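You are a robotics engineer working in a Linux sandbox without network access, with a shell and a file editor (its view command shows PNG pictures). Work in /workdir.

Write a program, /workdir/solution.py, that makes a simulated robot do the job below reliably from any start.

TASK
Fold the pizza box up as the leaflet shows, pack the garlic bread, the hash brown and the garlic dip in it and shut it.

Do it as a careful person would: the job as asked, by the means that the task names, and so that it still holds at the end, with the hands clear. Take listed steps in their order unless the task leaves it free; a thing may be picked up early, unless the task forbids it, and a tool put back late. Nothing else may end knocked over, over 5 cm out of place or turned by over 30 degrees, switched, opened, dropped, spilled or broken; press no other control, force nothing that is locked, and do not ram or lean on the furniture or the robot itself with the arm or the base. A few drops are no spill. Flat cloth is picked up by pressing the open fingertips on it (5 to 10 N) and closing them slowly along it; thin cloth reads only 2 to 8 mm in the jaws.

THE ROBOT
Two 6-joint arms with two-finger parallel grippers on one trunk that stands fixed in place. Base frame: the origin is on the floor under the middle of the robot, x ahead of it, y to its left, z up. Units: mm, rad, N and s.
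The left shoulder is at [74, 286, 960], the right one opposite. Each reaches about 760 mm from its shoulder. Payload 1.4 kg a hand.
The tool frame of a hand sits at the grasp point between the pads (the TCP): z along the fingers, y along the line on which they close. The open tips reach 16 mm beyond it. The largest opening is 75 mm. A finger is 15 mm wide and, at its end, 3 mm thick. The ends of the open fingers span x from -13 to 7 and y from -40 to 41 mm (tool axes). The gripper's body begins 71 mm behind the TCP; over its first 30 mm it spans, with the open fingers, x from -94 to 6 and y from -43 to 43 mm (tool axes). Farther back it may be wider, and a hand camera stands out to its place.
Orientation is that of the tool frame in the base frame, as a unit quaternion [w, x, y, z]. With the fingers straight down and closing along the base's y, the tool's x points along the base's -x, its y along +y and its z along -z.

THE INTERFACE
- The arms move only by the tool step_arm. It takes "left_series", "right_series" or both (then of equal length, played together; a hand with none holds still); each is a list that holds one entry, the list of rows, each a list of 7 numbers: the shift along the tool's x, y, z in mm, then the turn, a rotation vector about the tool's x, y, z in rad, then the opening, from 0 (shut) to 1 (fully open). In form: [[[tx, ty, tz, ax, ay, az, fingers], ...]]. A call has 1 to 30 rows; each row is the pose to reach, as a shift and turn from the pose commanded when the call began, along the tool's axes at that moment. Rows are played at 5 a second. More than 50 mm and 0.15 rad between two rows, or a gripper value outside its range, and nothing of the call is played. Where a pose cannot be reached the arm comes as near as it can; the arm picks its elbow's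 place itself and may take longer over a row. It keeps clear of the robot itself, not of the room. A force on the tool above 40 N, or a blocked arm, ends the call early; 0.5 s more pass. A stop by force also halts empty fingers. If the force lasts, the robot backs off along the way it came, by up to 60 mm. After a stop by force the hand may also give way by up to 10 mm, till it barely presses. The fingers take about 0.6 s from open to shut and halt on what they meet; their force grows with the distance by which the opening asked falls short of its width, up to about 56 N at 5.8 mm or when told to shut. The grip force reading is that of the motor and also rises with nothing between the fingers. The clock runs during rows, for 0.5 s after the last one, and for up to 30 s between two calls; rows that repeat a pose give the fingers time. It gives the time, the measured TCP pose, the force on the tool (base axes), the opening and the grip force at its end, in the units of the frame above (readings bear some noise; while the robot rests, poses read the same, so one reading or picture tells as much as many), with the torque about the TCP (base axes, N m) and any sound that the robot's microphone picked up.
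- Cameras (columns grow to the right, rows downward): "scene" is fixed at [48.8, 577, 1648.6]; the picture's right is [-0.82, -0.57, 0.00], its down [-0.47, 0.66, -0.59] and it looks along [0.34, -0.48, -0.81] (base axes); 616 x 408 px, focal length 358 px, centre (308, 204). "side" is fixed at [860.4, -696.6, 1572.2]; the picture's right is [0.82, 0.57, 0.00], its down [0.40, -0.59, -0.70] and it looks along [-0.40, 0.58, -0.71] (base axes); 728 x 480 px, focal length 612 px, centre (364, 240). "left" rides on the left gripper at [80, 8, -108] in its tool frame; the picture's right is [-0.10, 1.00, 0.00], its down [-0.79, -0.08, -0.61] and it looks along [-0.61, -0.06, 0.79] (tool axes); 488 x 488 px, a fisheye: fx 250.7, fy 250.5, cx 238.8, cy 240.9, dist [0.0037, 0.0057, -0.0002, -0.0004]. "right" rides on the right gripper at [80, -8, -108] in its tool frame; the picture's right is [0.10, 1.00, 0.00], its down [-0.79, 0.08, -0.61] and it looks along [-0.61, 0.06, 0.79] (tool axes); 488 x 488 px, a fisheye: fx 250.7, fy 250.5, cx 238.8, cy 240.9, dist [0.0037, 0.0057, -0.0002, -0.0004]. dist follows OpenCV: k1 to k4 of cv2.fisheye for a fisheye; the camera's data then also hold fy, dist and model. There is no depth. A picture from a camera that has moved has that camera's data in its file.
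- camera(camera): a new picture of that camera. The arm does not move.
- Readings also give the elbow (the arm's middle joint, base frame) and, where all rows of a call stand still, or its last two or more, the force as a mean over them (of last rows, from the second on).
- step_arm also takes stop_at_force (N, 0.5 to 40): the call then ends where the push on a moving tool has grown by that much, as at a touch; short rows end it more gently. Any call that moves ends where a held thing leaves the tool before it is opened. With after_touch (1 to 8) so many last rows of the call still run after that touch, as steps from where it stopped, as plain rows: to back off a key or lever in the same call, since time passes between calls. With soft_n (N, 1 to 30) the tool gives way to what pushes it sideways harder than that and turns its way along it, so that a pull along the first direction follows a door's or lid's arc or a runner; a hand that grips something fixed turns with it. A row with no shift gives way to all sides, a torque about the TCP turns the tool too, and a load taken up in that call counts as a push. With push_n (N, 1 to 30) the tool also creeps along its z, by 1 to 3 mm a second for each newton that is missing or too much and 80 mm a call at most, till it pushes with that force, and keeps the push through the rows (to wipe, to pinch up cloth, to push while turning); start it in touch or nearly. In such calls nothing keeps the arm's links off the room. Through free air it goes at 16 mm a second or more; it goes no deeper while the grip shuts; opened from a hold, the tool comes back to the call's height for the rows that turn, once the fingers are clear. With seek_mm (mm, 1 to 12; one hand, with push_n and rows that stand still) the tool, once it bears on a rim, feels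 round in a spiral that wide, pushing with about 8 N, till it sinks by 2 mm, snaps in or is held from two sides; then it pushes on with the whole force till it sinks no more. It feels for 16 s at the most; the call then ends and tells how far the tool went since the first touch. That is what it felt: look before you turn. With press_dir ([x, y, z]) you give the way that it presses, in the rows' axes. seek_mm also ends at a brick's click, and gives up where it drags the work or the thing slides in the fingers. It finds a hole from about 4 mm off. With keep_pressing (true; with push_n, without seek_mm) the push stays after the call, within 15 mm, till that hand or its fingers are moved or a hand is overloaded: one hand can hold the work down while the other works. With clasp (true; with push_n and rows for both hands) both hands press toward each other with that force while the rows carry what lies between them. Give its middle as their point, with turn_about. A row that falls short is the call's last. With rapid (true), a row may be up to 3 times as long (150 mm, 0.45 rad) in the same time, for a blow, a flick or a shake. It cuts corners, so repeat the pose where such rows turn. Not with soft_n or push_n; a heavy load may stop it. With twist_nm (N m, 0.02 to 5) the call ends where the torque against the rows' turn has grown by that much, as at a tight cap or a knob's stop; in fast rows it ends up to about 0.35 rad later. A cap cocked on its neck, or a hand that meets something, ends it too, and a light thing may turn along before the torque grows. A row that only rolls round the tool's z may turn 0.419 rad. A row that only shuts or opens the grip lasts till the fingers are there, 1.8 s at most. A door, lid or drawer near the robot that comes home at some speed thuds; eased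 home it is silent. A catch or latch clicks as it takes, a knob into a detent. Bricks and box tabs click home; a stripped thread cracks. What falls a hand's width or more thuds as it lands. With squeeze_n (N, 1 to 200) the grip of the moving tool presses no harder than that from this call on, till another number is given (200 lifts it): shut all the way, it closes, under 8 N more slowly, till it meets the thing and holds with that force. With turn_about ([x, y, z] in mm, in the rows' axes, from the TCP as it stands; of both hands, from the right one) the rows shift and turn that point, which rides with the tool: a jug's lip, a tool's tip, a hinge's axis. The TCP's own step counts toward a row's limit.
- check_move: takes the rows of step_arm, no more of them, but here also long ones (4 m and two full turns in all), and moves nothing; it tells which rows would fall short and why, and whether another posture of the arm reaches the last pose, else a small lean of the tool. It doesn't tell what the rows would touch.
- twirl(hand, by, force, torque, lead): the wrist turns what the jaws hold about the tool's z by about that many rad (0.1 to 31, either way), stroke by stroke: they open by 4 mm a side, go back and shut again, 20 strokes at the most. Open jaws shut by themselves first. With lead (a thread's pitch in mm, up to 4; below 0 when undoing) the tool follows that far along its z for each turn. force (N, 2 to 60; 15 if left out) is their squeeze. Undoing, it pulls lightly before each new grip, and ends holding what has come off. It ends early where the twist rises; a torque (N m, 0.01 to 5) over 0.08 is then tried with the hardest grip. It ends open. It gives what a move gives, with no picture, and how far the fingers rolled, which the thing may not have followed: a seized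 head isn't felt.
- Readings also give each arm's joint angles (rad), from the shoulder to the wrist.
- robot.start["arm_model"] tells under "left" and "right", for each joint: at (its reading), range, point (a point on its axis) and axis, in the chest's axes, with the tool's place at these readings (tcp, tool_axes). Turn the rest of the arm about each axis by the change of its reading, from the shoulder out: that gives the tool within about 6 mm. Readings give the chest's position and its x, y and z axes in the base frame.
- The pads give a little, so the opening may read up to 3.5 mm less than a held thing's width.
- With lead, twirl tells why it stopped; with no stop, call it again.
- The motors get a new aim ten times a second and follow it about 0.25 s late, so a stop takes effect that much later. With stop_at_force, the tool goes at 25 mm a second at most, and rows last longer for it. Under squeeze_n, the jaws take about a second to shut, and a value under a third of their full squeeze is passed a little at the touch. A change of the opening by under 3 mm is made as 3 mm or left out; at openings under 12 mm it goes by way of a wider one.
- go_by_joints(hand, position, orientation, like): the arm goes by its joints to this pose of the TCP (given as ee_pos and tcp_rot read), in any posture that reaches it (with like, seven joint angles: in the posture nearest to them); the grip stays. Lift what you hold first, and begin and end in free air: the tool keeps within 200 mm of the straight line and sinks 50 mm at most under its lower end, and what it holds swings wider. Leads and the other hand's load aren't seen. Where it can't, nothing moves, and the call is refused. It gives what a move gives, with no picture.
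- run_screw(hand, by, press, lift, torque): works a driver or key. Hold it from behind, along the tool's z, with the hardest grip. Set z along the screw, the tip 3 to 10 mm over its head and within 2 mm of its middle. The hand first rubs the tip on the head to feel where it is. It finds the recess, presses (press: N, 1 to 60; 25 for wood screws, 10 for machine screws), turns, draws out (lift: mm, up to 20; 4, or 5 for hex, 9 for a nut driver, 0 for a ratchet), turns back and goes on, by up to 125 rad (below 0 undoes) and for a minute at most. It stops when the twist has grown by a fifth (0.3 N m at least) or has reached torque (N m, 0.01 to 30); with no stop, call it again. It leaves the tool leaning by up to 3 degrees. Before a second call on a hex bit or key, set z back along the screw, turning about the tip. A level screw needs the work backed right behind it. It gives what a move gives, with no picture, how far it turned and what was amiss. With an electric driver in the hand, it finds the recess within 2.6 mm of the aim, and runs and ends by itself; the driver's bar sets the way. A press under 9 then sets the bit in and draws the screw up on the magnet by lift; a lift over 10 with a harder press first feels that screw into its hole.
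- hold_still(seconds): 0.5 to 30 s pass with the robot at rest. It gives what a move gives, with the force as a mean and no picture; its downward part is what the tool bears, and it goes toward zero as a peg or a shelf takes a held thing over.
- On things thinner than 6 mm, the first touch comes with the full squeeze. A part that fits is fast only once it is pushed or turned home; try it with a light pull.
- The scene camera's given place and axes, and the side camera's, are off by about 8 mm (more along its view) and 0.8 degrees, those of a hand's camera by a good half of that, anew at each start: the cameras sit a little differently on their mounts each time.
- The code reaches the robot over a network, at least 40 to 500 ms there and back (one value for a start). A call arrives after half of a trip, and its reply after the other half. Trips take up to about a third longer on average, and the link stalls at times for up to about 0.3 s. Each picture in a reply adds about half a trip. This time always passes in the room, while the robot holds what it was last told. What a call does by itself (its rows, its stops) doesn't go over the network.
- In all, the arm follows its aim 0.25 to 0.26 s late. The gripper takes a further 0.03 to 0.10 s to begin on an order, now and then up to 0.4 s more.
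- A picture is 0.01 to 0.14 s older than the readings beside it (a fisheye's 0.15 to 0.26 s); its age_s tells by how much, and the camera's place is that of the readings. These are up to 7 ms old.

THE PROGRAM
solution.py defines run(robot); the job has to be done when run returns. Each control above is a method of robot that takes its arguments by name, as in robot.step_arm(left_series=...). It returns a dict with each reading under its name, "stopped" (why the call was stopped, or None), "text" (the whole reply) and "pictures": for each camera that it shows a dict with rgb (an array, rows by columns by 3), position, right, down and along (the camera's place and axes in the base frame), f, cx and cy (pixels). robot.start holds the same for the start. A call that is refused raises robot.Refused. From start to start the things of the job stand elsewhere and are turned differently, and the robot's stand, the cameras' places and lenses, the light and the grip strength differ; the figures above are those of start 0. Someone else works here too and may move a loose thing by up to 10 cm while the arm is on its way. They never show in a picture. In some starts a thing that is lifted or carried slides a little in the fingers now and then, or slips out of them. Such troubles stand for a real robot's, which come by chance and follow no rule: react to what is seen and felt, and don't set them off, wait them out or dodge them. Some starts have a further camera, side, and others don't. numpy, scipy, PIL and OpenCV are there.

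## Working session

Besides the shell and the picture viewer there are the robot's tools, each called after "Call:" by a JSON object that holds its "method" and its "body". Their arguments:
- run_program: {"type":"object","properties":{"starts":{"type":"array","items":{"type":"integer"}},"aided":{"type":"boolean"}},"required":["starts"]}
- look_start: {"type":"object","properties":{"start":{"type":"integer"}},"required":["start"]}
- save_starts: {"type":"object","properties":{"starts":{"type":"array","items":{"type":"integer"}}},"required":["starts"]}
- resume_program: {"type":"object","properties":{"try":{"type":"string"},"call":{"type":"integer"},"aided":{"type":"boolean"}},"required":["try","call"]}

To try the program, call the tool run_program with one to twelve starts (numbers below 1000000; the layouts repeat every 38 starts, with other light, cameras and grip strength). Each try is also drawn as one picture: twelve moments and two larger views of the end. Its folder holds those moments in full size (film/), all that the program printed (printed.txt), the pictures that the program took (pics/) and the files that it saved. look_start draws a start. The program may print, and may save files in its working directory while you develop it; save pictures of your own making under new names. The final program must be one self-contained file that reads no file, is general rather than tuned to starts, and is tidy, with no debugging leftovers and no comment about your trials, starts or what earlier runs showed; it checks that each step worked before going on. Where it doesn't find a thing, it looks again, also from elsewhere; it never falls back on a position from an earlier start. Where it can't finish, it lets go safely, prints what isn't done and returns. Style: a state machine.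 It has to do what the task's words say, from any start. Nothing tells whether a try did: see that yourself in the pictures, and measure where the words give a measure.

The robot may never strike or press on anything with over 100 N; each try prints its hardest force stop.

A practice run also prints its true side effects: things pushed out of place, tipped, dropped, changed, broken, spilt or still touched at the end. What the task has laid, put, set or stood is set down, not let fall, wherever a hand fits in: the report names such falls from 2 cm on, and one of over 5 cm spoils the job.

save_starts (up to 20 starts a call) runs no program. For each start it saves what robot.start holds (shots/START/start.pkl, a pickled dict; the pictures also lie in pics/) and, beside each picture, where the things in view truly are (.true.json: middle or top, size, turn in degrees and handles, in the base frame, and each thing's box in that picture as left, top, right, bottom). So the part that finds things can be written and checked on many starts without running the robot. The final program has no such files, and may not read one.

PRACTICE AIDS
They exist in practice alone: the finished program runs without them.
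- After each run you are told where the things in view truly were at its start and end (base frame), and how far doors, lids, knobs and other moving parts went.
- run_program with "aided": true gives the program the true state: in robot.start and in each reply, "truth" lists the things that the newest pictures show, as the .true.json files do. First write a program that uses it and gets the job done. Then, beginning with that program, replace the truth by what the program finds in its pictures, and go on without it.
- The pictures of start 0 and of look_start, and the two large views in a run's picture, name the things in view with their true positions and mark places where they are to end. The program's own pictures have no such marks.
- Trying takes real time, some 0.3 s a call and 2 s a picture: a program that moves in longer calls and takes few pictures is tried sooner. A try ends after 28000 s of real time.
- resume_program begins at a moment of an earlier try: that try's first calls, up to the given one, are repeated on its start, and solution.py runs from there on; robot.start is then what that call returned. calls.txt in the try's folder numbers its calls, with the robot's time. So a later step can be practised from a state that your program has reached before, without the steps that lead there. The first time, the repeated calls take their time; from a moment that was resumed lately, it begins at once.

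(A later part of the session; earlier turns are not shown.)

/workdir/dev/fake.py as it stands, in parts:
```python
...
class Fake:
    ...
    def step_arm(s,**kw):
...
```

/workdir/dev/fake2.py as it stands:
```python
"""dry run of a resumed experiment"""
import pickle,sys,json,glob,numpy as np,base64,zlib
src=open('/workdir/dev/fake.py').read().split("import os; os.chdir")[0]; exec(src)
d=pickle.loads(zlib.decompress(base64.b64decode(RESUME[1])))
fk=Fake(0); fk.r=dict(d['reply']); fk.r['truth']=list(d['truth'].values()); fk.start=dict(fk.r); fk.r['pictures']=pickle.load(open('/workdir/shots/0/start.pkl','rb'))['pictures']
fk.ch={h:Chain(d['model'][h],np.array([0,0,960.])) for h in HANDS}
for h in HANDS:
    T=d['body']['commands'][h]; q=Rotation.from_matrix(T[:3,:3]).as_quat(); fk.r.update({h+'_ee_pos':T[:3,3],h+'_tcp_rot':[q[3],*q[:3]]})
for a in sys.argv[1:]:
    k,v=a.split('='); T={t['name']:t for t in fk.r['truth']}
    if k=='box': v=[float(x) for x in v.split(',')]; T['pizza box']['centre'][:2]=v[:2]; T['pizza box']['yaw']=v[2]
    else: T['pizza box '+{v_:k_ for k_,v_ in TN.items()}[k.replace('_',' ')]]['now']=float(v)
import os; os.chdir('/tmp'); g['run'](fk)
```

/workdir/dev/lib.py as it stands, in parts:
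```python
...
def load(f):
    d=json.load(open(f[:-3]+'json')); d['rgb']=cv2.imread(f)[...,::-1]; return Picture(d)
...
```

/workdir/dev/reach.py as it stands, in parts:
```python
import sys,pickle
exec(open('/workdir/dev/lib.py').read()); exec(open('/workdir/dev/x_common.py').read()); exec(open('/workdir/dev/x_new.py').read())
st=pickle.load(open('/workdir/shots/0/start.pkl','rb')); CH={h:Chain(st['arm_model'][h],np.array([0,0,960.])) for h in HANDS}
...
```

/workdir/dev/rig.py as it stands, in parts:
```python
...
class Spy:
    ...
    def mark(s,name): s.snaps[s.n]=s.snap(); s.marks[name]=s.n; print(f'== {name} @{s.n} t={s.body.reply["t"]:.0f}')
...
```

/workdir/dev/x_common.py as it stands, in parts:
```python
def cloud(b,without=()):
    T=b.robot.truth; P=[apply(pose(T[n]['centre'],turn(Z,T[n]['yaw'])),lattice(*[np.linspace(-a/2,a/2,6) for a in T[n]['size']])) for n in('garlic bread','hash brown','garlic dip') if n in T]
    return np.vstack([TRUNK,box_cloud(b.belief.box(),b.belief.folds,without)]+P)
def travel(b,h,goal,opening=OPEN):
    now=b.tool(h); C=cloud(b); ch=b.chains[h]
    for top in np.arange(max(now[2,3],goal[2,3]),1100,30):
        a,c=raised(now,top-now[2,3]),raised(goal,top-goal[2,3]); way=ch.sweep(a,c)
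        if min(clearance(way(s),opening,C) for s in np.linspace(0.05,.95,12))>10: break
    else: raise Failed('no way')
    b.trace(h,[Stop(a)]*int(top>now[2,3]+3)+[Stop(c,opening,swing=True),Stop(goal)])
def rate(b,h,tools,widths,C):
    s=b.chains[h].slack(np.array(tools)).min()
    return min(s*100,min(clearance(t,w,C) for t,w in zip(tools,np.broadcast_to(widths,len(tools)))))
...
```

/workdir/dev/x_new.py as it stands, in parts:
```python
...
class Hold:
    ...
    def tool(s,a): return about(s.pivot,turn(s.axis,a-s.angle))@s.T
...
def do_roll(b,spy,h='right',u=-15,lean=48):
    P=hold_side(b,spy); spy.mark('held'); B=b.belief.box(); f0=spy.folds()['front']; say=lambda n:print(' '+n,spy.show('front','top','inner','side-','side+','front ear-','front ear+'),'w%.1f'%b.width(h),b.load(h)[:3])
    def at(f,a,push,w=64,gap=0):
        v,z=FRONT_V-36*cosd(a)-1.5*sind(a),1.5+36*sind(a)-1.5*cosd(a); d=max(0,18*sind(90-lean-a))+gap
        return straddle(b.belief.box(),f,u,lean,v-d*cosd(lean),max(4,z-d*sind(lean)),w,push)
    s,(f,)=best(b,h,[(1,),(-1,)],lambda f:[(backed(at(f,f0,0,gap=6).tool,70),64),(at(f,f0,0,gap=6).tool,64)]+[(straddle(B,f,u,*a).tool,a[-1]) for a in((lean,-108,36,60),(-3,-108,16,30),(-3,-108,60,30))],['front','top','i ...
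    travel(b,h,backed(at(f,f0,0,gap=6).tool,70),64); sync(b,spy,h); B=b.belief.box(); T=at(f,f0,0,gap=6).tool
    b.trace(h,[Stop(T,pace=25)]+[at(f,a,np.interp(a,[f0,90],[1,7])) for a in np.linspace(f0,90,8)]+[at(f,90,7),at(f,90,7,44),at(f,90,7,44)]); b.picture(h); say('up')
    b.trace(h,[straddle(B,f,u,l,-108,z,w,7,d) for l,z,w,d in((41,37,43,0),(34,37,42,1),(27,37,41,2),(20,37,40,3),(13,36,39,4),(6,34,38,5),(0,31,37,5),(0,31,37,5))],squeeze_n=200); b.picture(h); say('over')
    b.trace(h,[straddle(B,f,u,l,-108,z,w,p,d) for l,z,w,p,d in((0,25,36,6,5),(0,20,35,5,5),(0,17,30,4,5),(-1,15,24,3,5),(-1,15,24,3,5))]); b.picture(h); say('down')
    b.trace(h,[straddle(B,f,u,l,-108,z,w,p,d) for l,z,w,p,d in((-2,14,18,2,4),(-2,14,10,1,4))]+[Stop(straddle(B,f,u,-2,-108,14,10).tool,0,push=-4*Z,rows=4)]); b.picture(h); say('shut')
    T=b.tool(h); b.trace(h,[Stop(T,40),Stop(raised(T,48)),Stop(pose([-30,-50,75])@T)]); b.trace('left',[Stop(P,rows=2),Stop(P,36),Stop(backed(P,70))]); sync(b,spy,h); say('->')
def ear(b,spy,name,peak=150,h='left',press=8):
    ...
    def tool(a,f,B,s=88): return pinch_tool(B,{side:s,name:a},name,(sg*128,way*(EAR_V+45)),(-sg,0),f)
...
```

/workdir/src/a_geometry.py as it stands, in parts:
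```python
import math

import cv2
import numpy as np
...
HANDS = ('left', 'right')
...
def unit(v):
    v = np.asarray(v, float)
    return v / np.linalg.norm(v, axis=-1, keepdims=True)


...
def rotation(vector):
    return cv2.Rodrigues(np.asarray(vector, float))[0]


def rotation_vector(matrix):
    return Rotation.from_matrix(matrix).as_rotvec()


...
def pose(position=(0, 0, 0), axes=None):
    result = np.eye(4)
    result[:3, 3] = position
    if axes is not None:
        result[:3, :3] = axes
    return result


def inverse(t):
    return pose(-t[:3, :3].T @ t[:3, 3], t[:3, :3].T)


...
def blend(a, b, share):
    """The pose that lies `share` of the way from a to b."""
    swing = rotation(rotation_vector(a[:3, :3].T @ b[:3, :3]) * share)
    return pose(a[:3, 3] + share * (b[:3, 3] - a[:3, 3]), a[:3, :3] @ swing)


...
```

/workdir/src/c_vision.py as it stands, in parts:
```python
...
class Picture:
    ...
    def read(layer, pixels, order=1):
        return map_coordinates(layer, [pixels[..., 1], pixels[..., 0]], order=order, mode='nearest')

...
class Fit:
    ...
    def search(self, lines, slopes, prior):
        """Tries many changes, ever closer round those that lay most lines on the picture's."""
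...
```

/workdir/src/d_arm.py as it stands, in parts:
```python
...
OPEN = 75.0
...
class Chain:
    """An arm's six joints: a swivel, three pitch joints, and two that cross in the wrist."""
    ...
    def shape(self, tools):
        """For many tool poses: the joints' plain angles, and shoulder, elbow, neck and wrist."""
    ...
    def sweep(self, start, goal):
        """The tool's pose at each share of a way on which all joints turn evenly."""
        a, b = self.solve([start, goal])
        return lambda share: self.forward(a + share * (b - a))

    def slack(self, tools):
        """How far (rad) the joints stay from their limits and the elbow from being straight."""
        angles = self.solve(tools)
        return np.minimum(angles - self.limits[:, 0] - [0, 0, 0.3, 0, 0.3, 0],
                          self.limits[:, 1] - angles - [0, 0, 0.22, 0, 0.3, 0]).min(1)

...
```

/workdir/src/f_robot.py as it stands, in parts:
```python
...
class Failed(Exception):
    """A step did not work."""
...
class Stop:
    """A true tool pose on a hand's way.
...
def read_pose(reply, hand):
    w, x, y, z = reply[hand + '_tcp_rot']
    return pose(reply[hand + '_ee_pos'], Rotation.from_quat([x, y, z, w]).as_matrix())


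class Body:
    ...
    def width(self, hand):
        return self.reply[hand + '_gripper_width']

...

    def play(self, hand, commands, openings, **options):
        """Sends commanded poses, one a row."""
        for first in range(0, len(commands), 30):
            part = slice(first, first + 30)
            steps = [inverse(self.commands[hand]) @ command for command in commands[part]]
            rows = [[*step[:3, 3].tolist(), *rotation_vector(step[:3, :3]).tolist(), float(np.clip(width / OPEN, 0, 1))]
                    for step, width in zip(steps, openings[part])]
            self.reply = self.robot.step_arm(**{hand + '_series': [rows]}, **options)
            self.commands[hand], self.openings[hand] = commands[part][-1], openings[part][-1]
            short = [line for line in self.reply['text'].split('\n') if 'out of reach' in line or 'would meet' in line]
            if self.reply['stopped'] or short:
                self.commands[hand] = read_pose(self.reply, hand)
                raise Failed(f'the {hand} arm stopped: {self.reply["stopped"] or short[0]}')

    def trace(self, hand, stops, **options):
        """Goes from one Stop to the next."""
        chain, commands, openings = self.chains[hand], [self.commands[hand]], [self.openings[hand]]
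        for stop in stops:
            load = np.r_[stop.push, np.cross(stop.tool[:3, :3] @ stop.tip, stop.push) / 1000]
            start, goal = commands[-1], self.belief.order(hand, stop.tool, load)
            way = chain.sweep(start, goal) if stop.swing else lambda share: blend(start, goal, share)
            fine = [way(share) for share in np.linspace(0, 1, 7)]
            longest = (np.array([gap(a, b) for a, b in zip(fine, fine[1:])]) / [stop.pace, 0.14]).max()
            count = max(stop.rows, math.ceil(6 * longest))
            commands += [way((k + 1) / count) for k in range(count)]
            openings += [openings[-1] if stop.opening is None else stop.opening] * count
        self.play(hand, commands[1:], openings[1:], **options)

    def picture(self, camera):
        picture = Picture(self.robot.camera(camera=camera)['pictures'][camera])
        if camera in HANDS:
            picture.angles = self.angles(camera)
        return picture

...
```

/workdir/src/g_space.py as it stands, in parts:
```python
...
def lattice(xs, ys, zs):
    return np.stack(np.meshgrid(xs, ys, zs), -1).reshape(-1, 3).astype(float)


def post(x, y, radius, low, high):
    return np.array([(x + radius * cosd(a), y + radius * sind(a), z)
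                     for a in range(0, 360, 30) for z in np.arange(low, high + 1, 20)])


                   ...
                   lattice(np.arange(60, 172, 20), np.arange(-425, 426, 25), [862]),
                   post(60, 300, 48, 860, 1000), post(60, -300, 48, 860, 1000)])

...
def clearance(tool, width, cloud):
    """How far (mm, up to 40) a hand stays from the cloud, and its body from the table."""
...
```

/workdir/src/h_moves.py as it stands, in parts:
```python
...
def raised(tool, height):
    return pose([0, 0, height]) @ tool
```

Call:
{"method": "run_program", "body": {"starts": [35,17], "aided": true}}

```text
start 35: the program ran to its end; ended at 350 s after 126 calls; force stops 0; side effects: none; picture: runs/045_start35/film.png
truly, at the start (base frame, mm): pizza box middle [405.0, 235.0, 741.0], turned -11.0 degrees; garlic bread middle [444.0, -226.0, 760.0], turned -170.0 degrees; pizza box inside top [406.0, 237.0, 743.0], turned -11.0 degrees; hash brown middle [444.0, -136.0, 759.0], turned -180.0 degrees; garlic dip middle [415.0, -56.0, 764.0], turned -162.0 degrees; pizza box left front ear middle [257.0, 129.0, 741.0], turned to -0.0 degrees (shut 90.0, open 0.0); pizza box front wall middle [380.0, 107.0, 741.0], turned to -0.0 degrees (shut 90.0, open 0.0); pizza box wall top middle [375.0, 80.0, 741.0], turned to 0.0 degrees (shut 90.0, open 0.0); pizza box inner wall middle [370.0, 53.0, 741.0], turned to 0.0 degrees (shut 90.0, open 0.0); pizza box left side middle [282.0, 259.0, 741.0], turned to 0.0 degrees (shut 90.0, open 0.0); pizza box right front ear middle [503.0, 81.0, 741.0], turned to -0.0 degrees (shut 90.0, open 0.0); order board middle [435.0, -142.0, 745.0], turned -174.0 degrees; pizza box right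 side middle [529.0, 211.0, 741.0], turned to 0.0 degrees (shut 90.0, open 0.0); pizza box left back ear middle [307.0, 387.0, 741.0], turned to 0.0 degrees (shut 90.0, open 0.0); pizza box back wall middle [431.0, 363.0, 741.0], turned to -0.0 degrees (shut 90.0, open 0.0); pizza box right back ear middle [554.0, 339.0, 741.0], turned to 0.0 degrees (shut 90.0, open 0.0)
truly, at the end (base frame, mm): pizza box middle [382.0, 160.0, 742.0], turned -5.0 degrees; garlic bread middle [444.0, -226.0, 760.0], turned -170.0 degrees; pizza box inside top [382.0, 162.0, 743.0], turned -5.0 degrees; hash brown middle [444.0, -136.0, 759.0], turned -180.0 degrees; garlic dip middle [415.0, -56.0, 764.0], turned -162.0 degrees; pizza box left side middle [276.0, 170.0, 765.0], turned to 78.7 degrees (shut 90.0, open 0.0); pizza box left back ear middle [312.0, 275.0, 770.0], turned to 80.1 degrees (shut 90.0, open 0.0); pizza box left front ear middle [295.0, 63.0, 771.0], turned to 87.1 degrees (shut 90.0, open 0.0); pizza box back wall middle [394.0, 290.0, 742.0], turned to -0.1 degrees (shut 90.0, open 0.0); pizza box left lid wing middle [290.0, 429.0, 742.0], turned to 0.3 degrees (shut 90.0, open 0.0); pizza box front wall middle [370.0, 34.0, 755.0], turned to 32.6 degrees (shut 90.0, open 0.0); pizza box inner wall middle [368.0, 15.0, 794.0], turned to 67.7 degrees (shut 90.0, open 0.0); pizza box right back ear middle [467.0, 261.0, 766.0], turned to 79.5 degrees (shut 90.0, open 0.0); pizza box wall top middle [368.0, 11.0, 770.0], turned to 5.1 degrees (shut 90.0, open 0.0); pizza box right side middle [483.0, 151.0, 766.0], turned to 88.8 degrees (shut 90.0, open 0.0); pizza box lid middle [405.0, 415.0, 741.0], turned to 0.1 degrees (shut 90.0, open 0.0)
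truly, parts that move: pizza box left front ear turns from 90 (shut) to 0 (open) degrees: -0 at the start, -0.1 to 149.6 on the way, 87.1 at the end; pizza box front wall turns from 90 (shut) to 0 (open) degrees: -0 at the start, -0.2 to 80.3 on the way, 32.6 at the end; pizza box wall top turns from 90 (shut) to 0 (open) degrees: 0 at the start, 0 to 16.5 on the way, 5.1 at the end; pizza box inner wall turns from 90 (shut) to 0 (open) degrees: 0 at the start, 0 to 120.8 on the way, 67.7 at the end; pizza box left side turns from 90 (shut) to 0 (open) degrees: 0 at the start, 0 to 133.8 on the way, 78.7 at the end; pizza box right front ear turns from 90 (shut) to 0 (open) degrees: -0 at the start, -43.2 to 147.8 on the way, 86 at the end; pizza box right side turns from 90 (shut) to 0 (open) degrees: 0 at the start, -0.1 to 151.6 on the way, 88.8 at the end; pizza box left back ear turns from 90 (shut) to 0 (open) degrees: 0 at the start, -0.2 to 139.2 on the way, 80.1 at the end
box [404.  235.3 -11.1]  box 405 235 -11 
== cal @9 t=14
 drag  box 399 328 -2 
== drag @12 t=20
front ear- 1 2 bent 46 -> front ear-=18 box 401 335 -3 
front ear+ 1 34 bent 46 -> front ear+=19 box 400 339 -2 
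edge -1 64 4 edge w41.4 bent side-=63 front ear-=16 box 344 331 0  w41.4 -> side-=33 front ear-=18 box 382 312 1 
== edge- @31 t=72
edge 1 64 16 edge w41.7 bent side+=65 front ear+=16 box 386 309 -1  w41.4 -> side+=36 front ear+=18 box 335 302 -2 
== edge+ @38 t=94
turn 1 72 153 8 w14 side+=41 box 323 304 -3  w2 side+=68 box 331 302 -3 2 pinch w2.2 a70 s38 bent side+=152 box 397 326 0  -> side+=90 front ear+=-20 back ear+=-22 box 411 300 0 
== side+ @47 t=129
turn 1 65 136 6 w12 side-=37 box 427 302 1  w2 side-=61 box 415 299 0 2 pinch w2.2 a64 s39 bent side-=134 box 382 299 -1  -> side-=78 front ear-=8 back ear-=-0 box 385 254 -4 
== side- @56 t=158
front ear+ (1, 150) 34 bent 148 -> side+=89 front ear+=88 box 385 254 -4 
front ear- (1, 150) 35 bent 149 -> side-=79 front ear-=87 box 387 255 -3 
back ear+ (-1, 140) 39 bent 138 -> side+=89 back ear+=80 box 390 253 -2 
back ear- (-1, 140) 40 bent 139 -> side-=79 back ear-=80 box 391 254 -3 
== ears @84 t=249
 look right 157 0.34 1.9 [-0.7 -1.2 -0.7] {}
== calr @95 t=272
grab side- 1 23 w2.2 carried side-=79 box 386 246 -7 
grab side- 1 20 w2.2 front -1 7
 lifted side-=83 front=0 box 395 245 -7 17
 under front=0 top=0 inner=1 box 395 245 -7 17 [-0.4 -0.2  1.1]
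 w2.5 front=16 top=4 inner=1 box 395 246 -7 18 [-0.7 -2.  -0.3]
 bent side-=79 side+=89 front ear-=87 front ear+=89 back ear-=80 back ear+=80 front=80 top=3 wing+=1 box 389 252 -7  [-0.7 -1.8  7.3  0.1  0.1 -0. ]
 -> side-=79 side+=89 front ear-=87 front ear+=88 back ear-=80 back ear+=80 front=42 top=1 wing+=1 box 389 255 -7 
== front @114 t=318
hook 1 9 w2.5 front=38 top=16 inner=21 box 389 260 -7 
 bent side-=79 side+=89 front ear-=87 front ear+=86 back ear-=80 back ear+=80 front=20 top=13 inner=121 wing+=1 box 387 260 -7  [-1.3  0.3  2.9  0.1  0.   0.1]
 -> side-=79 side+=89 front ear-=87 front ear+=86 back ear-=80 back ear+=80 front=33 top=5 inner=68 wing+=1 box 389 256 -8 
== hook @120 t=335
grab side- -1 1 w2.2 carried side-=79 box 382 160 -5 
== carry @125 t=346
hold 1 11FAILED the left arm stopped: left hand out of reach, approached as far as the arm can: row 12 (row 12: the arm would meet the robot's body; short by 7.0 mm and 0.14 rad)

start 17: the program ran to its end; ended at 288 s after 107 calls; force stops 0; side effects: none; picture: runs/045_start17/film.png
truly, at the start (base frame, mm): pizza box middle [364.0, 249.0, 741.0], turned -5.0 degrees; garlic bread middle [362.0, -241.0, 760.0], turned -176.0 degrees; pizza box inside top [364.0, 250.0, 743.0], turned -5.0 degrees; hash brown middle [372.0, -151.0, 759.0], turned 174.0 degrees; garlic dip middle [353.0, -68.0, 764.0], turned -168.0 degrees; order board middle [362.0, -156.0, 745.0], turned 180.0 degrees; pizza box inner wall middle [347.0, 65.0, 741.0], turned to 0.0 degrees (shut 90.0, open 0.0); pizza box left front ear middle [227.0, 128.0, 741.0], turned to 0.0 degrees (shut 90.0, open 0.0); pizza box wall top middle [349.0, 91.0, 741.0], turned to -0.0 degrees (shut 90.0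, open 0.0); pizza box front wall middle [352.0, 119.0, 741.0], turned to -0.0 degrees (shut 90.0, open 0.0); pizza box left side middle [238.0, 260.0, 741.0], turned to 0.0 degrees (shut 90.0, open 0.0); pizza box right front ear middle [477.0, 105.0, 741.0], turned to -0.0 degrees (shut 90.0, open 0.0); pizza box right side middle [489.0, 237.0, 741.0], turned to 0.0 degrees (shut 90.0, open 0.0); pizza box left back ear middle [250.0, 390.0, 741.0], turned to 0.0 degrees (shut 90.0, open 0.0); pizza box back wall middle [375.0, 379.0, 741.0], turned to -0.0 degrees (shut 90.0, open 0.0); pizza box right back ear middle [500.0, 367.0, 741.0], turned to 0.0 degrees (shut 90.0, open 0.0)
truly, at the end (base frame, mm): pizza box middle [385.0, 244.0, 741.0], turned -8.0 degrees; garlic bread middle [362.0, -241.0, 760.0], turned -176.0 degrees; pizza box inside top [385.0, 245.0, 743.0], turned -8.0 degrees; hash brown middle [372.0, -151.0, 759.0], turned 174.0 degrees; garlic dip middle [353.0, -68.0, 764.0], turned -168.0 degrees; pizza box left side middle [280.0, 259.0, 765.0], turned to 79.2 degrees (shut 90.0, open 0.0); pizza box left back ear middle [321.0, 362.0, 770.0], turned to 79.3 degrees (shut 90.0, open 0.0); pizza box left front ear middle [294.0, 151.0, 771.0], turned to 87.3 degrees (shut 90.0, open 0.0); pizza box back wall middle [403.0, 373.0, 741.0], turned to -0.0 degrees (shut 90.0, open 0.0); pizza box front wall middle [367.0, 114.0, 742.0], turned to 0.7 degrees (shut 90.0, open 0.0); pizza box wall top middle [363.0, 87.0, 742.0], turned to 0.2 degrees (shut 90.0, open 0.0); pizza box right back ear middle [475.0, 340.0, 766.0], turned to 78.8 degrees (shut 90.0, open 0.0); pizza box right side middle [486.0, 229.0, 766.0], turned to 88.1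 degrees (shut 90.0, open 0.0); pizza box left lid wing middle [307.0, 517.0, 742.0], turned to 0.3 degrees (shut 90.0, open 0.0); pizza box right front ear middle [443.0, 127.0, 766.0], turned to 82.4 degrees (shut 90.0, open 0.0); pizza box inner wall middle [359.0, 61.0, 743.0], turned to 1.0 degrees (shut 90.0, open 0.0)
truly, parts that move: pizza box inner wall turns from 90 (shut) to 0 (open) degrees: 0 at the start, 0 to 1.2 on the way, 1 at the end; pizza box left front ear turns from 90 (shut) to 0 (open) degrees: 0 at the start, -0.1 to 149.6 on the way, 87.3 at the end; pizza box wall top turns from 90 (shut) to 0 (open) degrees: -0 at the start, -0 to 0.6 on the way, 0.2 at the end; pizza box front wall turns from 90 (shut) to 0 (open) degrees: -0 at the start, -0 to 0.9 on the way, 0.7 at the end; pizza box left side turns from 90 (shut) to 0 (open) degrees: 0 at the start, -0.1 to 134.7 on the way, 79.2 at the end; pizza box right front ear turns from 90 (shut) to 0 (open) degrees: -0 at the start, -43.5 to 140.8 on the way, 82.4 at the end; pizza box right side turns from 90 (shut) to 0 (open) degrees: 0 at the start, -0.2 to 151.7 on the way, 88.1 at the end; pizza box left back ear turns from 90 (shut) to 0 (open) degrees: 0 at the start, -0.6 to 137.6 on the way, 79.3 at the end
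box [364.1 249.4  -5.1]  box 364 249 -5 
== cal @9 t=13
 drag  box 398 327 -2 
== drag @12 t=18
front ear- 1 4 bent 6 -> front ear-=6 box 401 334 -2 
front ear- 1 7 bent 47 -> front ear-=19 box 402 339 -2 
front ear+ 1 31 bent 45 -> front ear+=18 box 402 343 -2 
edge -1 64 4 edge w41.4 bent side-=60 front ear-=11 box 343 333 1  w41.3 -> side-=32 front ear-=15 box 381 313 1 
== edge- @37 t=83
edge 1 64 16 edge w41.4 bent side+=63 front ear+=12 box 383 312 -1  w41.4 -> side+=34 front ear+=14 box 334 304 -2 
== edge+ @44 t=104
turn 1 70 153 7 w13 side+=39 box 317 305 -3  w2 side+=66 box 327 302 -2 2 pinch w2.1 a69 s37 bent side+=152 box 399 326 0  -> side+=90 front ear+=-21 back ear+=-22 box 411 300 0 
== side+ @53 t=138
turn 1 64 136 5 w8 side-=38 box 430 301 1  w2 side-=60 box 418 298 0 1 pinch w2.0 a62 s40 bent side-=135 box 377 299 0  -> side-=79 front ear-=8 back ear-=-1 box 385 253 -4 
== side- @62 t=166
front ear+ (1, 150) 34 bent 141 -> side+=87 front ear+=82 box 389 263 -10 
front ear- (1, 150) 30 bent 150 -> side-=79 front ear-=87 box 390 262 -9 
back ear+ (-1, 140) 26 bent 137 -> side+=88 back ear+=79 box 391 259 -7 
back ear- (-1, 140) 40 bent 138 -> side-=79 back ear-=79 box 386 258 -9 
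== ears @90 t=253
== calr @101 t=274
grab side- -1 21 w2.2 carried side-=79 box 385 244 -8 
grab side- 1 20FAILED the left arm stopped: left hand out of reach, approached as far as the arm can: row 10 (row 10: the arm would meet the robot's body; short by 4.0 mm and 0.122 rad)
```

```bash
cd /workdir; python3 - <<'E'
s=open('dev/x_common.py').read()
a=s.index("def travel("); z=s.index("def rate(")
s=s[:a]+'''def travel(b,h,goal,opening=OPEN,without=()):
    now=b.tool(h); C=cloud(b,without); ch=b.chains[h]; need=min(12,clearance(now,b.width(h),C)-2,clearance(goal,opening,C)-2)
    def over(T,top,out): return pose(out*unit((T[:3,3]-ch.points[0])*[1,1,0])+max(0,top-T[2,3])*Z)@T
    ways=[[]]
    for top in np.arange(min(now[2,3],goal[2,3])+30,1120,30):
        ways+=[[over(now,top,o1),over(goal,top,o2)] for o1,o2 in((0,0),(0,50),(50,0),(50,50),(0,-50),(-50,0),(-50,50),(50,-50),(100,100),(-50,-50))]
    for vias in ways:
        if vias and ch.slack(np.array(vias)).min()<0.05: continue
        P=[now,*vias,goal]; W=[b.width(h)]+[opening]*2
        if all(clearance(way(k),w,C)>need for way,w in ((ch.sweep(p,q),w) for p,q,w in zip(P,P[1:],W)) for k in np.linspace(0.06,.94,10)): break
    else: raise Failed('no way')
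    b.trace(h,[Stop(p,None if k==0 and vias else opening,swing=True) for k,p in enumerate(P[1:])]+[Stop(goal)])
'''+s[z:]
open('dev/x_common.py','w').write(s)
E
cat > dev/e29.py <<'E'
def experiment(b,spy):
    do_roll(b,spy); spy.mark('roll')
E
dev/mk dev/e29.py 045_start35 125; python3 dev/fake2.py 2>&1 | cut -c1-100
```

```text
hold 1 11 w0.0 side-=79 side+=89 box 382 160 -5  [ 0.9  0.8 -1.7 -0.  -0.   0. ]
== held @127 t=355
roll -1 -4
 up side-=79 side+=89 front ear-=87 front ear+=86 front=33 top=5 inner=68 box 382 160 -5  w44.0 [-0.
 over side-=79 side+=89 front ear-=87 front ear+=86 front=33 top=5 inner=68 box 382 160 -5  w37.0 [-
 down side-=79 side+=89 front ear-=87 front ear+=86 front=33 top=5 inner=68 box 382 160 -5  w24.0 [-
 shut side-=79 side+=89 front ear-=87 front ear+=86 front=33 top=5 inner=68 box 382 160 -5  w0.0 [-0
 -> side-=79 side+=89 front ear-=87 front ear+=86 front=33 top=5 inner=68 box 382 160 -5  w40.0 [-0.
== roll @138 t=374
```

Call:
{"method": "resume_program", "body": {"try": "045_start35", "call": 125, "aided": true}}

```text
start 35: the program ran to its end; ended at 350 s after 1 calls; force stops 0; side effects: none; picture: runs/046_start35/film.png
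truly, at the start (base frame, mm): pizza box middle [405.0, 235.0, 741.0], turned -11.0 degrees; garlic bread middle [444.0, -226.0, 760.0], turned -170.0 degrees; pizza box inside top [406.0, 237.0, 743.0], turned -11.0 degrees; hash brown middle [444.0, -136.0, 759.0], turned -180.0 degrees; garlic dip middle [415.0, -56.0, 764.0], turned -162.0 degrees; pizza box left front ear middle [257.0, 129.0, 741.0], turned to -0.0 degrees (shut 90.0, open 0.0); pizza box front wall middle [380.0, 107.0, 741.0], turned to -0.0 degrees (shut 90.0, open 0.0); pizza box wall top middle [375.0, 80.0, 741.0], turned to 0.0 degrees (shut 90.0, open 0.0); pizza box inner wall middle [370.0, 53.0, 741.0], turned to 0.0 degrees (shut 90.0, open 0.0); pizza box left side middle [282.0, 259.0, 741.0], turned to 0.0 degrees (shut 90.0, open 0.0); pizza box right front ear middle [503.0, 81.0, 741.0], turned to -0.0 degrees (shut 90.0, open 0.0); order board middle [435.0, -142.0, 745.0], turned -174.0 degrees; pizza box right side middle [529.0, 211.0, 741.0], turned to 0.0 degrees (shut 90.0, open 0.0); pizza box left back ear middle [307.0, 387.0, 741.0], turned to 0.0 degrees (shut 90.0, open 0.0); pizza box back wall middle [431.0, 363.0, 741.0], turned to -0.0 degrees (shut 90.0, open 0.0); pizza box right back ear middle [554.0, 339.0, 741.0], turned to 0.0 degrees (shut 90.0, open 0.0)
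truly, at the end (base frame, mm): pizza box middle [382.0, 160.0, 742.0], turned -5.0 degrees; garlic bread middle [444.0, -226.0, 760.0], turned -170.0 degrees; pizza box inside top [382.0, 162.0, 743.0], turned -5.0 degrees; hash brown middle [444.0, -136.0, 759.0], turned -180.0 degrees; garlic dip middle [415.0, -56.0, 764.0], turned -162.0 degrees; pizza box left side middle [276.0, 170.0, 765.0], turned to 78.7 degrees (shut 90.0, open 0.0); pizza box left back ear middle [312.0, 275.0, 770.0], turned to 80.1 degrees (shut 90.0, open 0.0); pizza box left front ear middle [295.0, 63.0, 771.0], turned to 87.1 degrees (shut 90.0, open 0.0); pizza box back wall middle [394.0, 290.0, 742.0], turned to -0.1 degrees (shut 90.0, open 0.0); pizza box left lid wing middle [290.0, 429.0, 742.0], turned to 0.3 degrees (shut 90.0, open 0.0); pizza box front wall middle [370.0, 34.0, 755.0], turned to 32.6 degrees (shut 90.0, open 0.0); pizza box inner wall middle [368.0, 15.0, 794.0], turned to 67.7 degrees (shut 90.0, open 0.0); pizza box right back ear middle [467.0, 261.0, 766.0], turned to 79.5 degrees (shut 90.0, open 0.0); pizza box wall top middle [368.0, 11.0, 770.0], turned to 5.1 degrees (shut 90.0, open 0.0); pizza box right side middle [483.0, 151.0, 766.0], turned to 88.8 degrees (shut 90.0, open 0.0); pizza box lid middle [405.0, 415.0, 741.0], turned to 0.1 degrees (shut 90.0, open 0.0)
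truly, parts that move: pizza box left front ear turns from 90 (shut) to 0 (open) degrees: -0 at the start, -0.1 to 149.6 on the way, 87.1 at the end; pizza box front wall turns from 90 (shut) to 0 (open) degrees: -0 at the start, -0.2 to 80.3 on the way, 32.6 at the end; pizza box wall top turns from 90 (shut) to 0 (open) degrees: 0 at the start, 0 to 16.5 on the way, 5.1 at the end; pizza box inner wall turns from 90 (shut) to 0 (open) degrees: 0 at the start, 0 to 120.8 on the way, 67.7 at the end; pizza box left side turns from 90 (shut) to 0 (open) degrees: 0 at the start, 0 to 133.8 on the way, 78.7 at the end; pizza box right front ear turns from 90 (shut) to 0 (open) degrees: -0 at the start, -43.2 to 147.8 on the way, 86 at the end; pizza box right side turns from 90 (shut) to 0 (open) degrees: 0 at the start, -0.1 to 151.6 on the way, 88.8 at the end; pizza box left back ear turns from 90 (shut) to 0 (open) degrees: 0 at the start, -0.2 to 139.2 on the way, 80.1 at the end
hold 1 11FAILED the left arm stopped: left hand out of reach, approached as far as the arm can: row 12 (row 12: the arm would meet the robot's body; short by 7.0 mm and 0.14 rad)
```

```bash
cd /workdir; cat > dev/meet.py <<'E'
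exec(open('/workdir/dev/lib.py').read())
import re
for f in sorted(glob.glob('/workdir/runs/0[2-9]*/log.pkl')):
    D=pickle.load(open(f,'rb'))
    if 'model' not in D: continue
    ch={k:Chain(D['model'][k],np.array([0,0,960.])) for k in HANDS}
    for e in D['log']:
        t=e['reply']['text']
        if 'would meet' in t and 'cmd' in e:
            h='left' if 'left_series' in e['kw'] else 'right'; rows=np.array(e['kw'][h+'_series'][0]); k=int(re.search(r'row (\d+):',t).group(1))
            print(f[14:26],h,re.search(r'would meet[^)]*',t).group(0),len(rows))
            for r in rows[max(0,k-3):k+1]:
                T=e['cmd'][h]@pose(r[:3],rotation(r[3:6])); a,P=ch[h].shape(T[None]); print('   ',np.degrees(a[0]).round(),'tcp',T[:3,3].round(),'elbow',P[0,1].round(),'neck',P[0,2].round(),'wrist',P[0,3].round(),'slack %.2f'%ch[h].slack([T])[0])
print(np.degrees(ch['left'].limits),ch['left'].links,ch['left'].shoulder)
E
python3 dev/meet.py
```

```text
023_start17/ left would meet the robot's body; short by 16.0 mm and 0.017 rad 5
    [ 14.  90. 141.  52.  -2. -72.] tcp [233. 291. 789.] elbow [  79.  305. 1224.] neck [ 233.  342. 1028.] wrist [233. 342. 954.] slack 0.13
    [ 16.  88. 147.  61.  -3. -70.] tcp [218. 293. 768.] elbow [  90.  308. 1224.] neck [ 213.  343. 1006.] wrist [215. 344. 932.] slack 0.02
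    [ 16.  86. 148.  63.  -3. -70.] tcp [218. 293. 764.] elbow [  96.  310. 1223.] neck [ 212.  343. 1002.] wrist [215. 344. 928.] slack 0.02
023_start55/ left would meet the robot's body; short by 20.0 mm and 0.017 rad 5
    [ 14.  90. 141.  52.  -3. -72.] tcp [233. 292. 788.] elbow [  80.  305. 1224.] neck [ 232.  343. 1026.] wrist [233. 343. 952.] slack 0.13
    [ 17.  87. 147.  62.  -3. -69.] tcp [218. 295. 766.] elbow [  92.  309. 1224.] neck [ 212.  345. 1005.] wrist [214. 346. 931.] slack 0.02
    [ 17.  86. 148.  64.  -3. -69.] tcp [218. 295. 762.] elbow [  98.  311. 1223.] neck [ 212.  345. 1001.] wrist [214. 346. 927.] slack 0.02
027_start35/ left would meet the robot's body; short by 7.0 mm and 0.0 rad 10
    [ 10. 105. 121.  17.  -1. -65.] tcp [245. 288. 906.] elbow [  12.  292. 1215.] neck [ 251.  333. 1146.] wrist [ 253.  334. 1072.] slack 0.48
    [ 13. 114. 131.  18.  -1. -62.] tcp [204. 289. 890.] elbow [ -26.  281. 1201.] neck [ 210.  334. 1130.] wrist [ 212.  334. 1056.] slack 0.32
    [ 13. 111. 136.  26.  -1. -62.] tcp [204. 289. 859.] elbow [ -13.  284. 1207.] neck [ 210.  334. 1099.] wrist [ 212.  334. 1025.] slack 0.22
    [ 13. 106. 141.  36.  -1. -62.] tcp [204. 289. 829.] elbow [   9.  289. 1214.] neck [ 210.  334. 1069.] wrist [211. 334. 995.] slack 0.13
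034_start35/ left would meet the robot's body; short by 21.0 mm and 0.0 rad 6
    [ 22. 117. 150.  50.  -3. -81.] tcp [239. 318. 828.] elbow [ -34.  262. 1194.] neck [ 162.  341. 1058.] wrist [182. 349. 987.] slack -0.03
    [ 22. 109. 153.  61.  -3. -81.] tcp [246. 319. 805.] elbow [   0.  276. 1210.] neck [ 168.  343. 1035.] wrist [188. 351. 964.] slack -0.07
    [ 21.  98. 154.  73.  -2. -82.] tcp [252. 320. 782.] elbow [  44.  294. 1221.] neck [ 175.  344. 1012.] wrist [195. 352. 941.] slack -0.10
041_start17/ left would meet the robot's body; short by 0.0 mm and 0.122 rad 24
    [ -6.  98. 134.  44.  -2.  13.] tcp [238. 285. 831.] elbow [  43.  302. 1221.] neck [ 247.  282. 1075.] wrist [ 257.  281. 1001.] slack 0.26
    [ -4.  98. 134.  44.  -3.   6.] tcp [238. 285. 831.] elbow [  43.  301. 1221.] neck [ 248.  288. 1075.] wrist [ 258.  287. 1001.] slack 0.26
    [ -2.  98. 134.  44.  -3.   0.] tcp [238. 286. 831.] elbow [  44.  301. 1222.] neck [ 249.  293. 1075.] wrist [ 259.  293. 1001.] slack 0.26
    [ -0.  98. 133.  44.  -3.  -6.] tcp [239. 286. 831.] elbow [  44.  300. 1222.] neck [ 249.  299. 1075.] wrist [ 259.  299. 1001.] slack 0.26
045_start17/ left would meet the robot's body; short by 4.0 mm and 0.122 rad 24
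    [ -1.  96. 131.  40.  -3. -22.] tcp [239. 273. 835.] elbow [  53.  300. 1223.] neck [ 259.  297. 1077.] wrist [ 266.  297. 1004.] slack 0.31
    [ -2.  96. 131.  40.  -3. -15.] tcp [237. 277. 835.] elbow [  53.  300. 1223.] neck [ 259.  295. 1077.] wrist [ 265.  294. 1004.] slack 0.31
    [ -2.  96. 131.  40.  -3.  -7.] tcp [236. 280. 835.] elbow [  53.  300. 1223.] neck [ 259.  293. 1077.] wrist [ 265.  292. 1004.] slack 0.31
    [ -3.  96. 131.  40.  -3.  -0.] tcp [235. 284. 835.] elbow [  52.  300. 1223.] neck [ 258.  291. 1077.] wrist [ 265.  290. 1004.] slack 0.31
045_start35/ left would meet the robot's body; short by 7.0 mm and 0.14 rad 25
    [-15. 100. 134.  43.  -9. -23.] tcp [225. 212. 841.] elbow [  35.  307. 1220.] neck [ 238.  252. 1080.] wrist [ 249.  249. 1007.] slack 0.26
    [-14. 100. 134.  43. -10. -14.] tcp [225. 218. 840.] elbow [  33.  307. 1220.] neck [ 237.  255. 1080.] wrist [ 249.  252. 1007.] slack 0.25
    [-13. 101. 134.  43. -11.  -6.] tcp [225. 224. 839.] elbow [  32.  307. 1219.] neck [ 236.  258. 1080.] wrist [ 248.  255. 1007.] slack 0.25
    [-13. 101. 135.  43. -12.   2.] tcp [226. 230. 839.] elbow [  30.  307. 1219.] neck [ 235.  261. 1080.] wrist [ 247.  258. 1007.] slack 0.24
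046_start35/ left would meet the robot's body; short by 7.0 mm and 0.14 rad 25
    [-15. 100. 134.  44.  -9. -23.] tcp [225. 212. 839.] elbow [  37.  306. 1220.] neck [ 238.  252. 1078.] wrist [ 249.  249. 1005.] slack 0.26
    [-14. 100. 134.  44. -10. -14.] tcp [225. 218. 838.] elbow [  35.  306. 1220.] neck [ 237.  255. 1078.] wrist [ 249.  252. 1005.] slack 0.25
    [-13. 100. 135.  44. -11.  -6.] tcp [225. 224. 837.] elbow [  33.  306. 1220.] neck [ 236.  258. 1078.] wrist [ 248.  255. 1005.] slack 0.24
    [-13. 101. 135.  44. -12.   2.] tcp [226. 230. 837.] elbow [  31.  307. 1219.] neck [ 235.  261. 1078.] wrist [ 247.  258. 1005.] slack 0.24
[[-148.  173.]
 [ -88.  118.]
 [   2.  175.]
 [ -88.   88.]
 [   2.  178.]
 [-118.  118.]] [264.  252.2  74. ] (np.float64(20.002499843769527), np.float64(960.0))
```

```bash
cd /workdir; cat > dev/meet.py <<'E'
exec(open('/workdir/dev/lib.py').read())
import re
SHELF=np.vstack([lattice([172], np.arange(-425, 426, 8), [790, 825, 862]),lattice(np.arange(60, 172, 20), np.arange(-425, 426, 25), [862])])
COL=np.vstack([post(60,300,60,860,1000),post(60,-300,60,860,1000)])
def cl(T,w,C): return clearance(raised(T,300),w,C+[0,0,300])
ok=[]
for f in sorted(glob.glob('/workdir/runs/0[2-9]*/log.pkl')):
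    D=pickle.load(open(f,'rb'))
    if 'model' not in D: continue
    ch={k:Chain(D['model'][k],np.array([0,0,960.])) for k in HANDS}
    for e in D['log']:
        t=e['reply']['text']
        if e['name']!='step_arm' or 'cmd' not in e: continue
        h='left' if 'left_series' in e['kw'] else 'right'; rows=np.array(e['kw'][h+'_series'][0])
        k=int(re.search(r'row (\d+):',t).group(1)) if 'would meet' in t else None
        if k is None and ('reach' in t or e['reply']['stopped']): continue
        for j,r in enumerate(rows[:k]):
            T=e['cmd'][h]@pose(r[:3],rotation(r[3:6]))
            if T[0,3]>300: continue
            v=(cl(T,r[6]*75,SHELF),cl(T,r[6]*75,COL),np.degrees(ch[h].shape(T[None])[0][0][2]))
            if k and j>=k-2: print(f[14:26],'REFUSED' if j==k-1 else 'before',np.round(v))
            else: ok.append(v)
ok=np.array(ok); print(len(ok),np.sort(ok[:,0])[:60:4].round(),np.sort(ok[:,1])[:60:4].round(),np.sort(ok[:,2])[::-1][:60:4].round())
E
python3 dev/meet.py
```

```text
023_start17/ before [  4.  40. 141.]
023_start17/ REFUSED [ -6.  31. 147.]
023_start55/ before [  4.  40. 141.]
023_start55/ REFUSED [ -6.  31. 147.]
027_start35/ before [ 11.  18. 131.]
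027_start35/ REFUSED [ -0.  17. 136.]
034_start35/ before [ -4.  20. 150.]
034_start35/ REFUSED [ -8.  19. 153.]
041_start17/ before [ 39.   4. 134.]
041_start17/ REFUSED [ 39.   4. 134.]
045_start17/ before [ 38.  16. 131.]
045_start17/ REFUSED [ 40.   6. 131.]
045_start35/ before [ 40.  10. 134.]
045_start35/ REFUSED [ 36.   3. 134.]
046_start35/ before [ 40.   9. 134.]
046_start35/ REFUSED [ 36.   3. 135.]
2103 [-12. -11.  -5.  -4.   0.   1.   1.   3.   4.   4.   4.   5.   5.   6.   6.] [ 6. 15. 17. 17. 17. 18. 18. 19. 20. 21. 23. 23. 25. 27. 28.] [154. 151. 150. 150. 149. 148. 147. 147. 147. 147. 147. 146. 146. 146. 146.]
```

```bash
cd /workdir; sed -i 's/post(60, 300, 48, 860, 1000), post(60, -300, 48, 860, 1000)/post(60, 300, 70, 860, 1000), post(60, -300, 70, 860, 1000)/' src/g_space.py; dev/mk dev/e29.py 045_start35 125; python3 dev/fake2.py 2>&1 | cut -c1-100 | head -4
```

```text
hold 1 11 w0.0 side-=79 side+=89 box 382 160 -5  [ 0.9  0.8 -1.7 -0.  -0.   0. ]
== held @127 t=356
roll -1 -4
 up side-=79 side+=89 front ear-=87 front ear+=86 front=33 top=5 inner=68 box 382 160 -5  w44.0 [-0.
```

Call:
{"method": "resume_program", "body": {"try": "045_start35", "call": 125, "aided": true}}

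```text
start 35: the program ran to its end; ended at 370 s after 10 calls; force stops 0; side effects: order box front is still touched; order box inner is still touched; order box left side is still touched; picture: runs/047_start35/film.png
truly, at the start (base frame, mm): pizza box middle [405.0, 235.0, 741.0], turned -11.0 degrees; garlic bread middle [444.0, -226.0, 760.0], turned -170.0 degrees; pizza box inside top [406.0, 237.0, 743.0], turned -11.0 degrees; hash brown middle [444.0, -136.0, 759.0], turned -180.0 degrees; garlic dip middle [415.0, -56.0, 764.0], turned -162.0 degrees; pizza box left front ear middle [257.0, 129.0, 741.0], turned to -0.0 degrees (shut 90.0, open 0.0); pizza box front wall middle [380.0, 107.0, 741.0], turned to -0.0 degrees (shut 90.0, open 0.0); pizza box wall top middle [375.0, 80.0, 741.0], turned to 0.0 degrees (shut 90.0, open 0.0); pizza box inner wall middle [370.0, 53.0, 741.0], turned to 0.0 degrees (shut 90.0, open 0.0); pizza box left side middle [282.0, 259.0, 741.0], turned to 0.0 degrees (shut 90.0, open 0.0); pizza box right front ear middle [503.0, 81.0, 741.0], turned to -0.0 degrees (shut 90.0, open 0.0); order board middle [435.0, -142.0, 745.0], turned -174.0 degrees; pizza box right side middle [529.0, 211.0, 741.0], turned to 0.0 degrees (shut 90.0, open 0.0); pizza box left back ear middle [307.0, 387.0, 741.0], turned to 0.0 degrees (shut 90.0, open 0.0); pizza box back wall middle [431.0, 363.0, 741.0], turned to -0.0 degrees (shut 90.0, open 0.0); pizza box right back ear middle [554.0, 339.0, 741.0], turned to 0.0 degrees (shut 90.0, open 0.0)
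truly, at the end (base frame, mm): pizza box middle [386.0, 166.0, 741.0], turned -3.0 degrees; garlic bread middle [444.0, -226.0, 760.0], turned -170.0 degrees; pizza box inside top [386.0, 168.0, 743.0], turned -3.0 degrees; hash brown middle [444.0, -136.0, 759.0], turned -180.0 degrees; garlic dip middle [421.0, -41.0, 764.0], turned -164.0 degrees; pizza box inner wall middle [381.0, 73.0, 775.0], turned to 134.0 degrees (shut 90.0, open 0.0); pizza box front wall middle [381.0, 60.0, 766.0], turned to 90.5 degrees (shut 90.0, open 0.0); pizza box wall top middle [381.0, 61.0, 793.0], turned to 20.0 degrees (shut 90.0, open 0.0); pizza box left back ear middle [318.0, 278.0, 765.0], turned to 80.1 degrees (shut 90.0, open 0.0); pizza box left front ear middle [309.0, 67.0, 765.0], turned to 90.0 degrees (shut 90.0, open 0.0); pizza box left side middle [286.0, 171.0, 766.0], turned to 91.4 degrees (shut 90.0, open 0.0); pizza box right front ear middle [454.0, 59.0, 766.0], turned to 89.9 degrees (shut 90.0, open 0.0); pizza box back wall middle [393.0, 297.0, 742.0], turned to 0.1 degrees (shut 90.0, open 0.0); pizza box right side middle [488.0, 161.0, 766.0], turned to 88.6 degrees (shut 90.0, open 0.0); pizza box right back ear middle [467.0, 270.0, 766.0], turned to 79.5 degrees (shut 90.0, open 0.0); pizza box left lid wing middle [284.0, 431.0, 742.0], turned to 0.4 degrees (shut 90.0, open 0.0)
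truly, parts that move: pizza box left front ear turns from 90 (shut) to 0 (open) degrees: -0 at the start, -0 to 90.5 on the way, 90 at the end; pizza box front wall turns from 90 (shut) to 0 (open) degrees: -0 at the start, -0 to 90.5 on the way, 90.5 at the end; pizza box wall top turns from 90 (shut) to 0 (open) degrees: 0 at the start, 0 to 20 on the way, 20 at the end; pizza box inner wall turns from 90 (shut) to 0 (open) degrees: 0 at the start, 0 to 134 on the way, 134 at the end; pizza box left side turns from 90 (shut) to 0 (open) degrees: 0 at the start, 0 to 91.4 on the way, 91.4 at the end; pizza box right front ear turns from 90 (shut) to 0 (open) degrees: -0 at the start, -0 to 90.4 on the way, 89.9 at the end; pizza box right side turns from 90 (shut) to 0 (open) degrees: 0 at the start, 0 to 88.8 on the way, 88.6 at the end; pizza box left back ear turns from 90 (shut) to 0 (open) degrees: 0 at the start, 0 to 80.1 on the way, 80.1 at the end
hold 1 11 w2.2 side-=91 side+=89 box 382 159 -5  [-1.7 -1.8 14.1  0.4 -0.  -0.1]
== held @128 t=358
roll -1 -4
 up side-=91 side+=88 front ear-=90 front ear+=90 front=90 top=5 inner=68 box 386 166 -3  w44.5 [-0.1 -4.9  0.9]
 over side-=91 side+=88 front ear-=90 front ear+=90 front=90 top=12 inner=116 box 386 166 -3  w37.2 [-1.3 -9.   7.8]
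FAILED the right arm stopped: stopped in row 5 (right hand): the held thing left the tool; the commanded pose is now the measured one
```

```bash
cd /workdir; python3 dev/calls.py 047_start35 128 140 right front top inner; python3 - <<'E'
import pickle
D=pickle.load(open('/workdir/runs/047_start35/log.pkl','rb'))
print(D['log'][-1]['reply']['text'][:900])
E
ls runs/047_start35/pics
```

```text
129 -16,-150,109 / -16,-194,60 z 0,48 w64 g0 F -1,-0,1 box 382,159,-5 33,5,68 
131 -15,-76,77 / -15,-106,42 z 2,49 w44 g1 F 0,-5,1 box 386,166,-3 90,5,68 
133 -16,-69,33 / -17,-108,32 z 1,2 w37 g3 F -1,-9,8 box 386,166,-3 90,12,116 
135 -15,-80,20 / -15,-105,20 z 1,1 w24 g5 F 1,1,1 box 386,166,-3 90,20,134 STOP
t: 370.4
left_ee_pos: [290.9, 242.2, 781.9]
left_tcp_rot: [0.129, 0.728, 0.66, -0.135]
left_force: [0.5, 0.5, 3.3]
left_moment: [0.04, -0.06, 0.13]
left_gripper_width: 2.2
left_gripper_force: 51.9
left_joint angles: [0.161, 0.185, 0.0, 2.494, 0.426, 1.196, -1.501]
left_elbow: [127.8, 289.0, 1218.9]
right_ee_pos: [362.8, 73.1, 775.7]
right_tcp_rot: [-0.012, 0.025, 0.999, 0.034]
right_force: [0.7, 0.5, 0.7]
right_moment: [0.07, -0.09, 0.0]
right_gripper_width: 23.8
right_gripper_force: 5.4
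right_joint angles: [0.798, 1.103, 0.0, 0.965, 1.038, 1.504, 0.848]
right_elbow: [239.2, -117.1, 1078.9]
right joints allow a turn about the tool's z of: [1.222, -2.967]
chest position: [0.2, 0.1, 959.9]
chest axes: [[1.0, 0.0, 0.0], [0.0, 1.0, 0.0], [0.0, 0.0, 1.0]]
stopped in row 5 (right hand): the held thing left the tool; the commanded pose is now the measured one
160_left.json
160_left.png
162_left.json
162_left.png
165_right.json
165_right.png
168_right.json
168_right.png
170_right.json
170_right.png
```

```bash
cd /workdir; python3 - <<'E'
s=open('src/f_robot.py').read()
a=s.index("    def play("); z=s.index("    def trace(")
s=s[:a]+'''    def play(self, hand, commands, openings, gripping=True, **options):
        """Sends commanded poses, one a row.  Unless `gripping`, it is no fault if the jaws lose touch."""
        done = 0
        while done < len(commands):
            part = slice(done, done + 30)
            steps = [inverse(self.commands[hand]) @ command for command in commands[part]]
            rows = [[*step[:3, 3].tolist(), *rotation_vector(step[:3, :3]).tolist(), float(np.clip(width / OPEN, 0, 1))]
                    for step, width in zip(steps, openings[part])]
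            self.reply = self.robot.step_arm(**{hand + '_series': [rows]}, **options)
            self.commands[hand], self.openings[hand] = commands[part][-1], openings[part][-1]
            short = [line for line in self.reply['text'].split('\\n') if 'out of reach' in line or 'would meet' in line]
            stopped = self.reply['stopped'] or ''
            if stopped or short:
                self.commands[hand] = read_pose(self.reply, hand)
                if short or gripping or 'held thing left' not in stopped:
                    raise Failed(f'the {hand} arm stopped: {stopped or short[0]}')
                done += int(re.search(r'row (\\d+)', stopped).group(1))
                commands = commands[:done] + [blend(self.commands[hand], commands[done - 1], k) for k in (0.5, 1)] + commands[done:]
                openings = openings[:done] + openings[done - 1:done] * 2 + openings[done:]
            else:
                done += len(rows)

'''+s[z:]
open('src/f_robot.py','w').write(s)
s=open('src/a_geometry.py').read().replace("import math\n","import math\nimport re\n",1); open('src/a_geometry.py','w').write(s)
s=open('dev/x_new.py').read()
s=s.replace("(0,31,37,5),(0,31,37,5))],squeeze_n=200)","(0,31,37,5),(0,31,37,5))],squeeze_n=200,gripping=False)")
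s=s.replace("(-1,15,24,3,5),(-1,15,24,3,5))]);","(-1,15,24,3,5),(-1,15,24,3,5))],gripping=False);")
s=s.replace("0,push=-4*Z,rows=4)]); b.picture(h); say('shut')","0,push=-4*Z,rows=4)],gripping=False); b.picture(h); say('shut'); spy.mark('shut')")
s=s.replace("T=b.tool(h); b.trace(h,[Stop(T,40),Stop(raised(T,48)),Stop(pose([-30,-50,75])@T)]);","T=b.tool(h); b.trace(h,[Stop(T,40),Stop(raised(T,48)),Stop(pose([-30,-50,75])@T)],gripping=False);")
open('dev/x_new.py','w').write(s)
E
dev/mk dev/e29.py 045_start35 125; python3 dev/fake2.py 2>&1 | cut -c1-100 | tail -2
```

```text
 -> side-=79 side+=89 front ear-=87 front ear+=86 front=33 top=5 inner=68 box 382 160 -5  w40.0 [-0.
== roll @138 t=375
```

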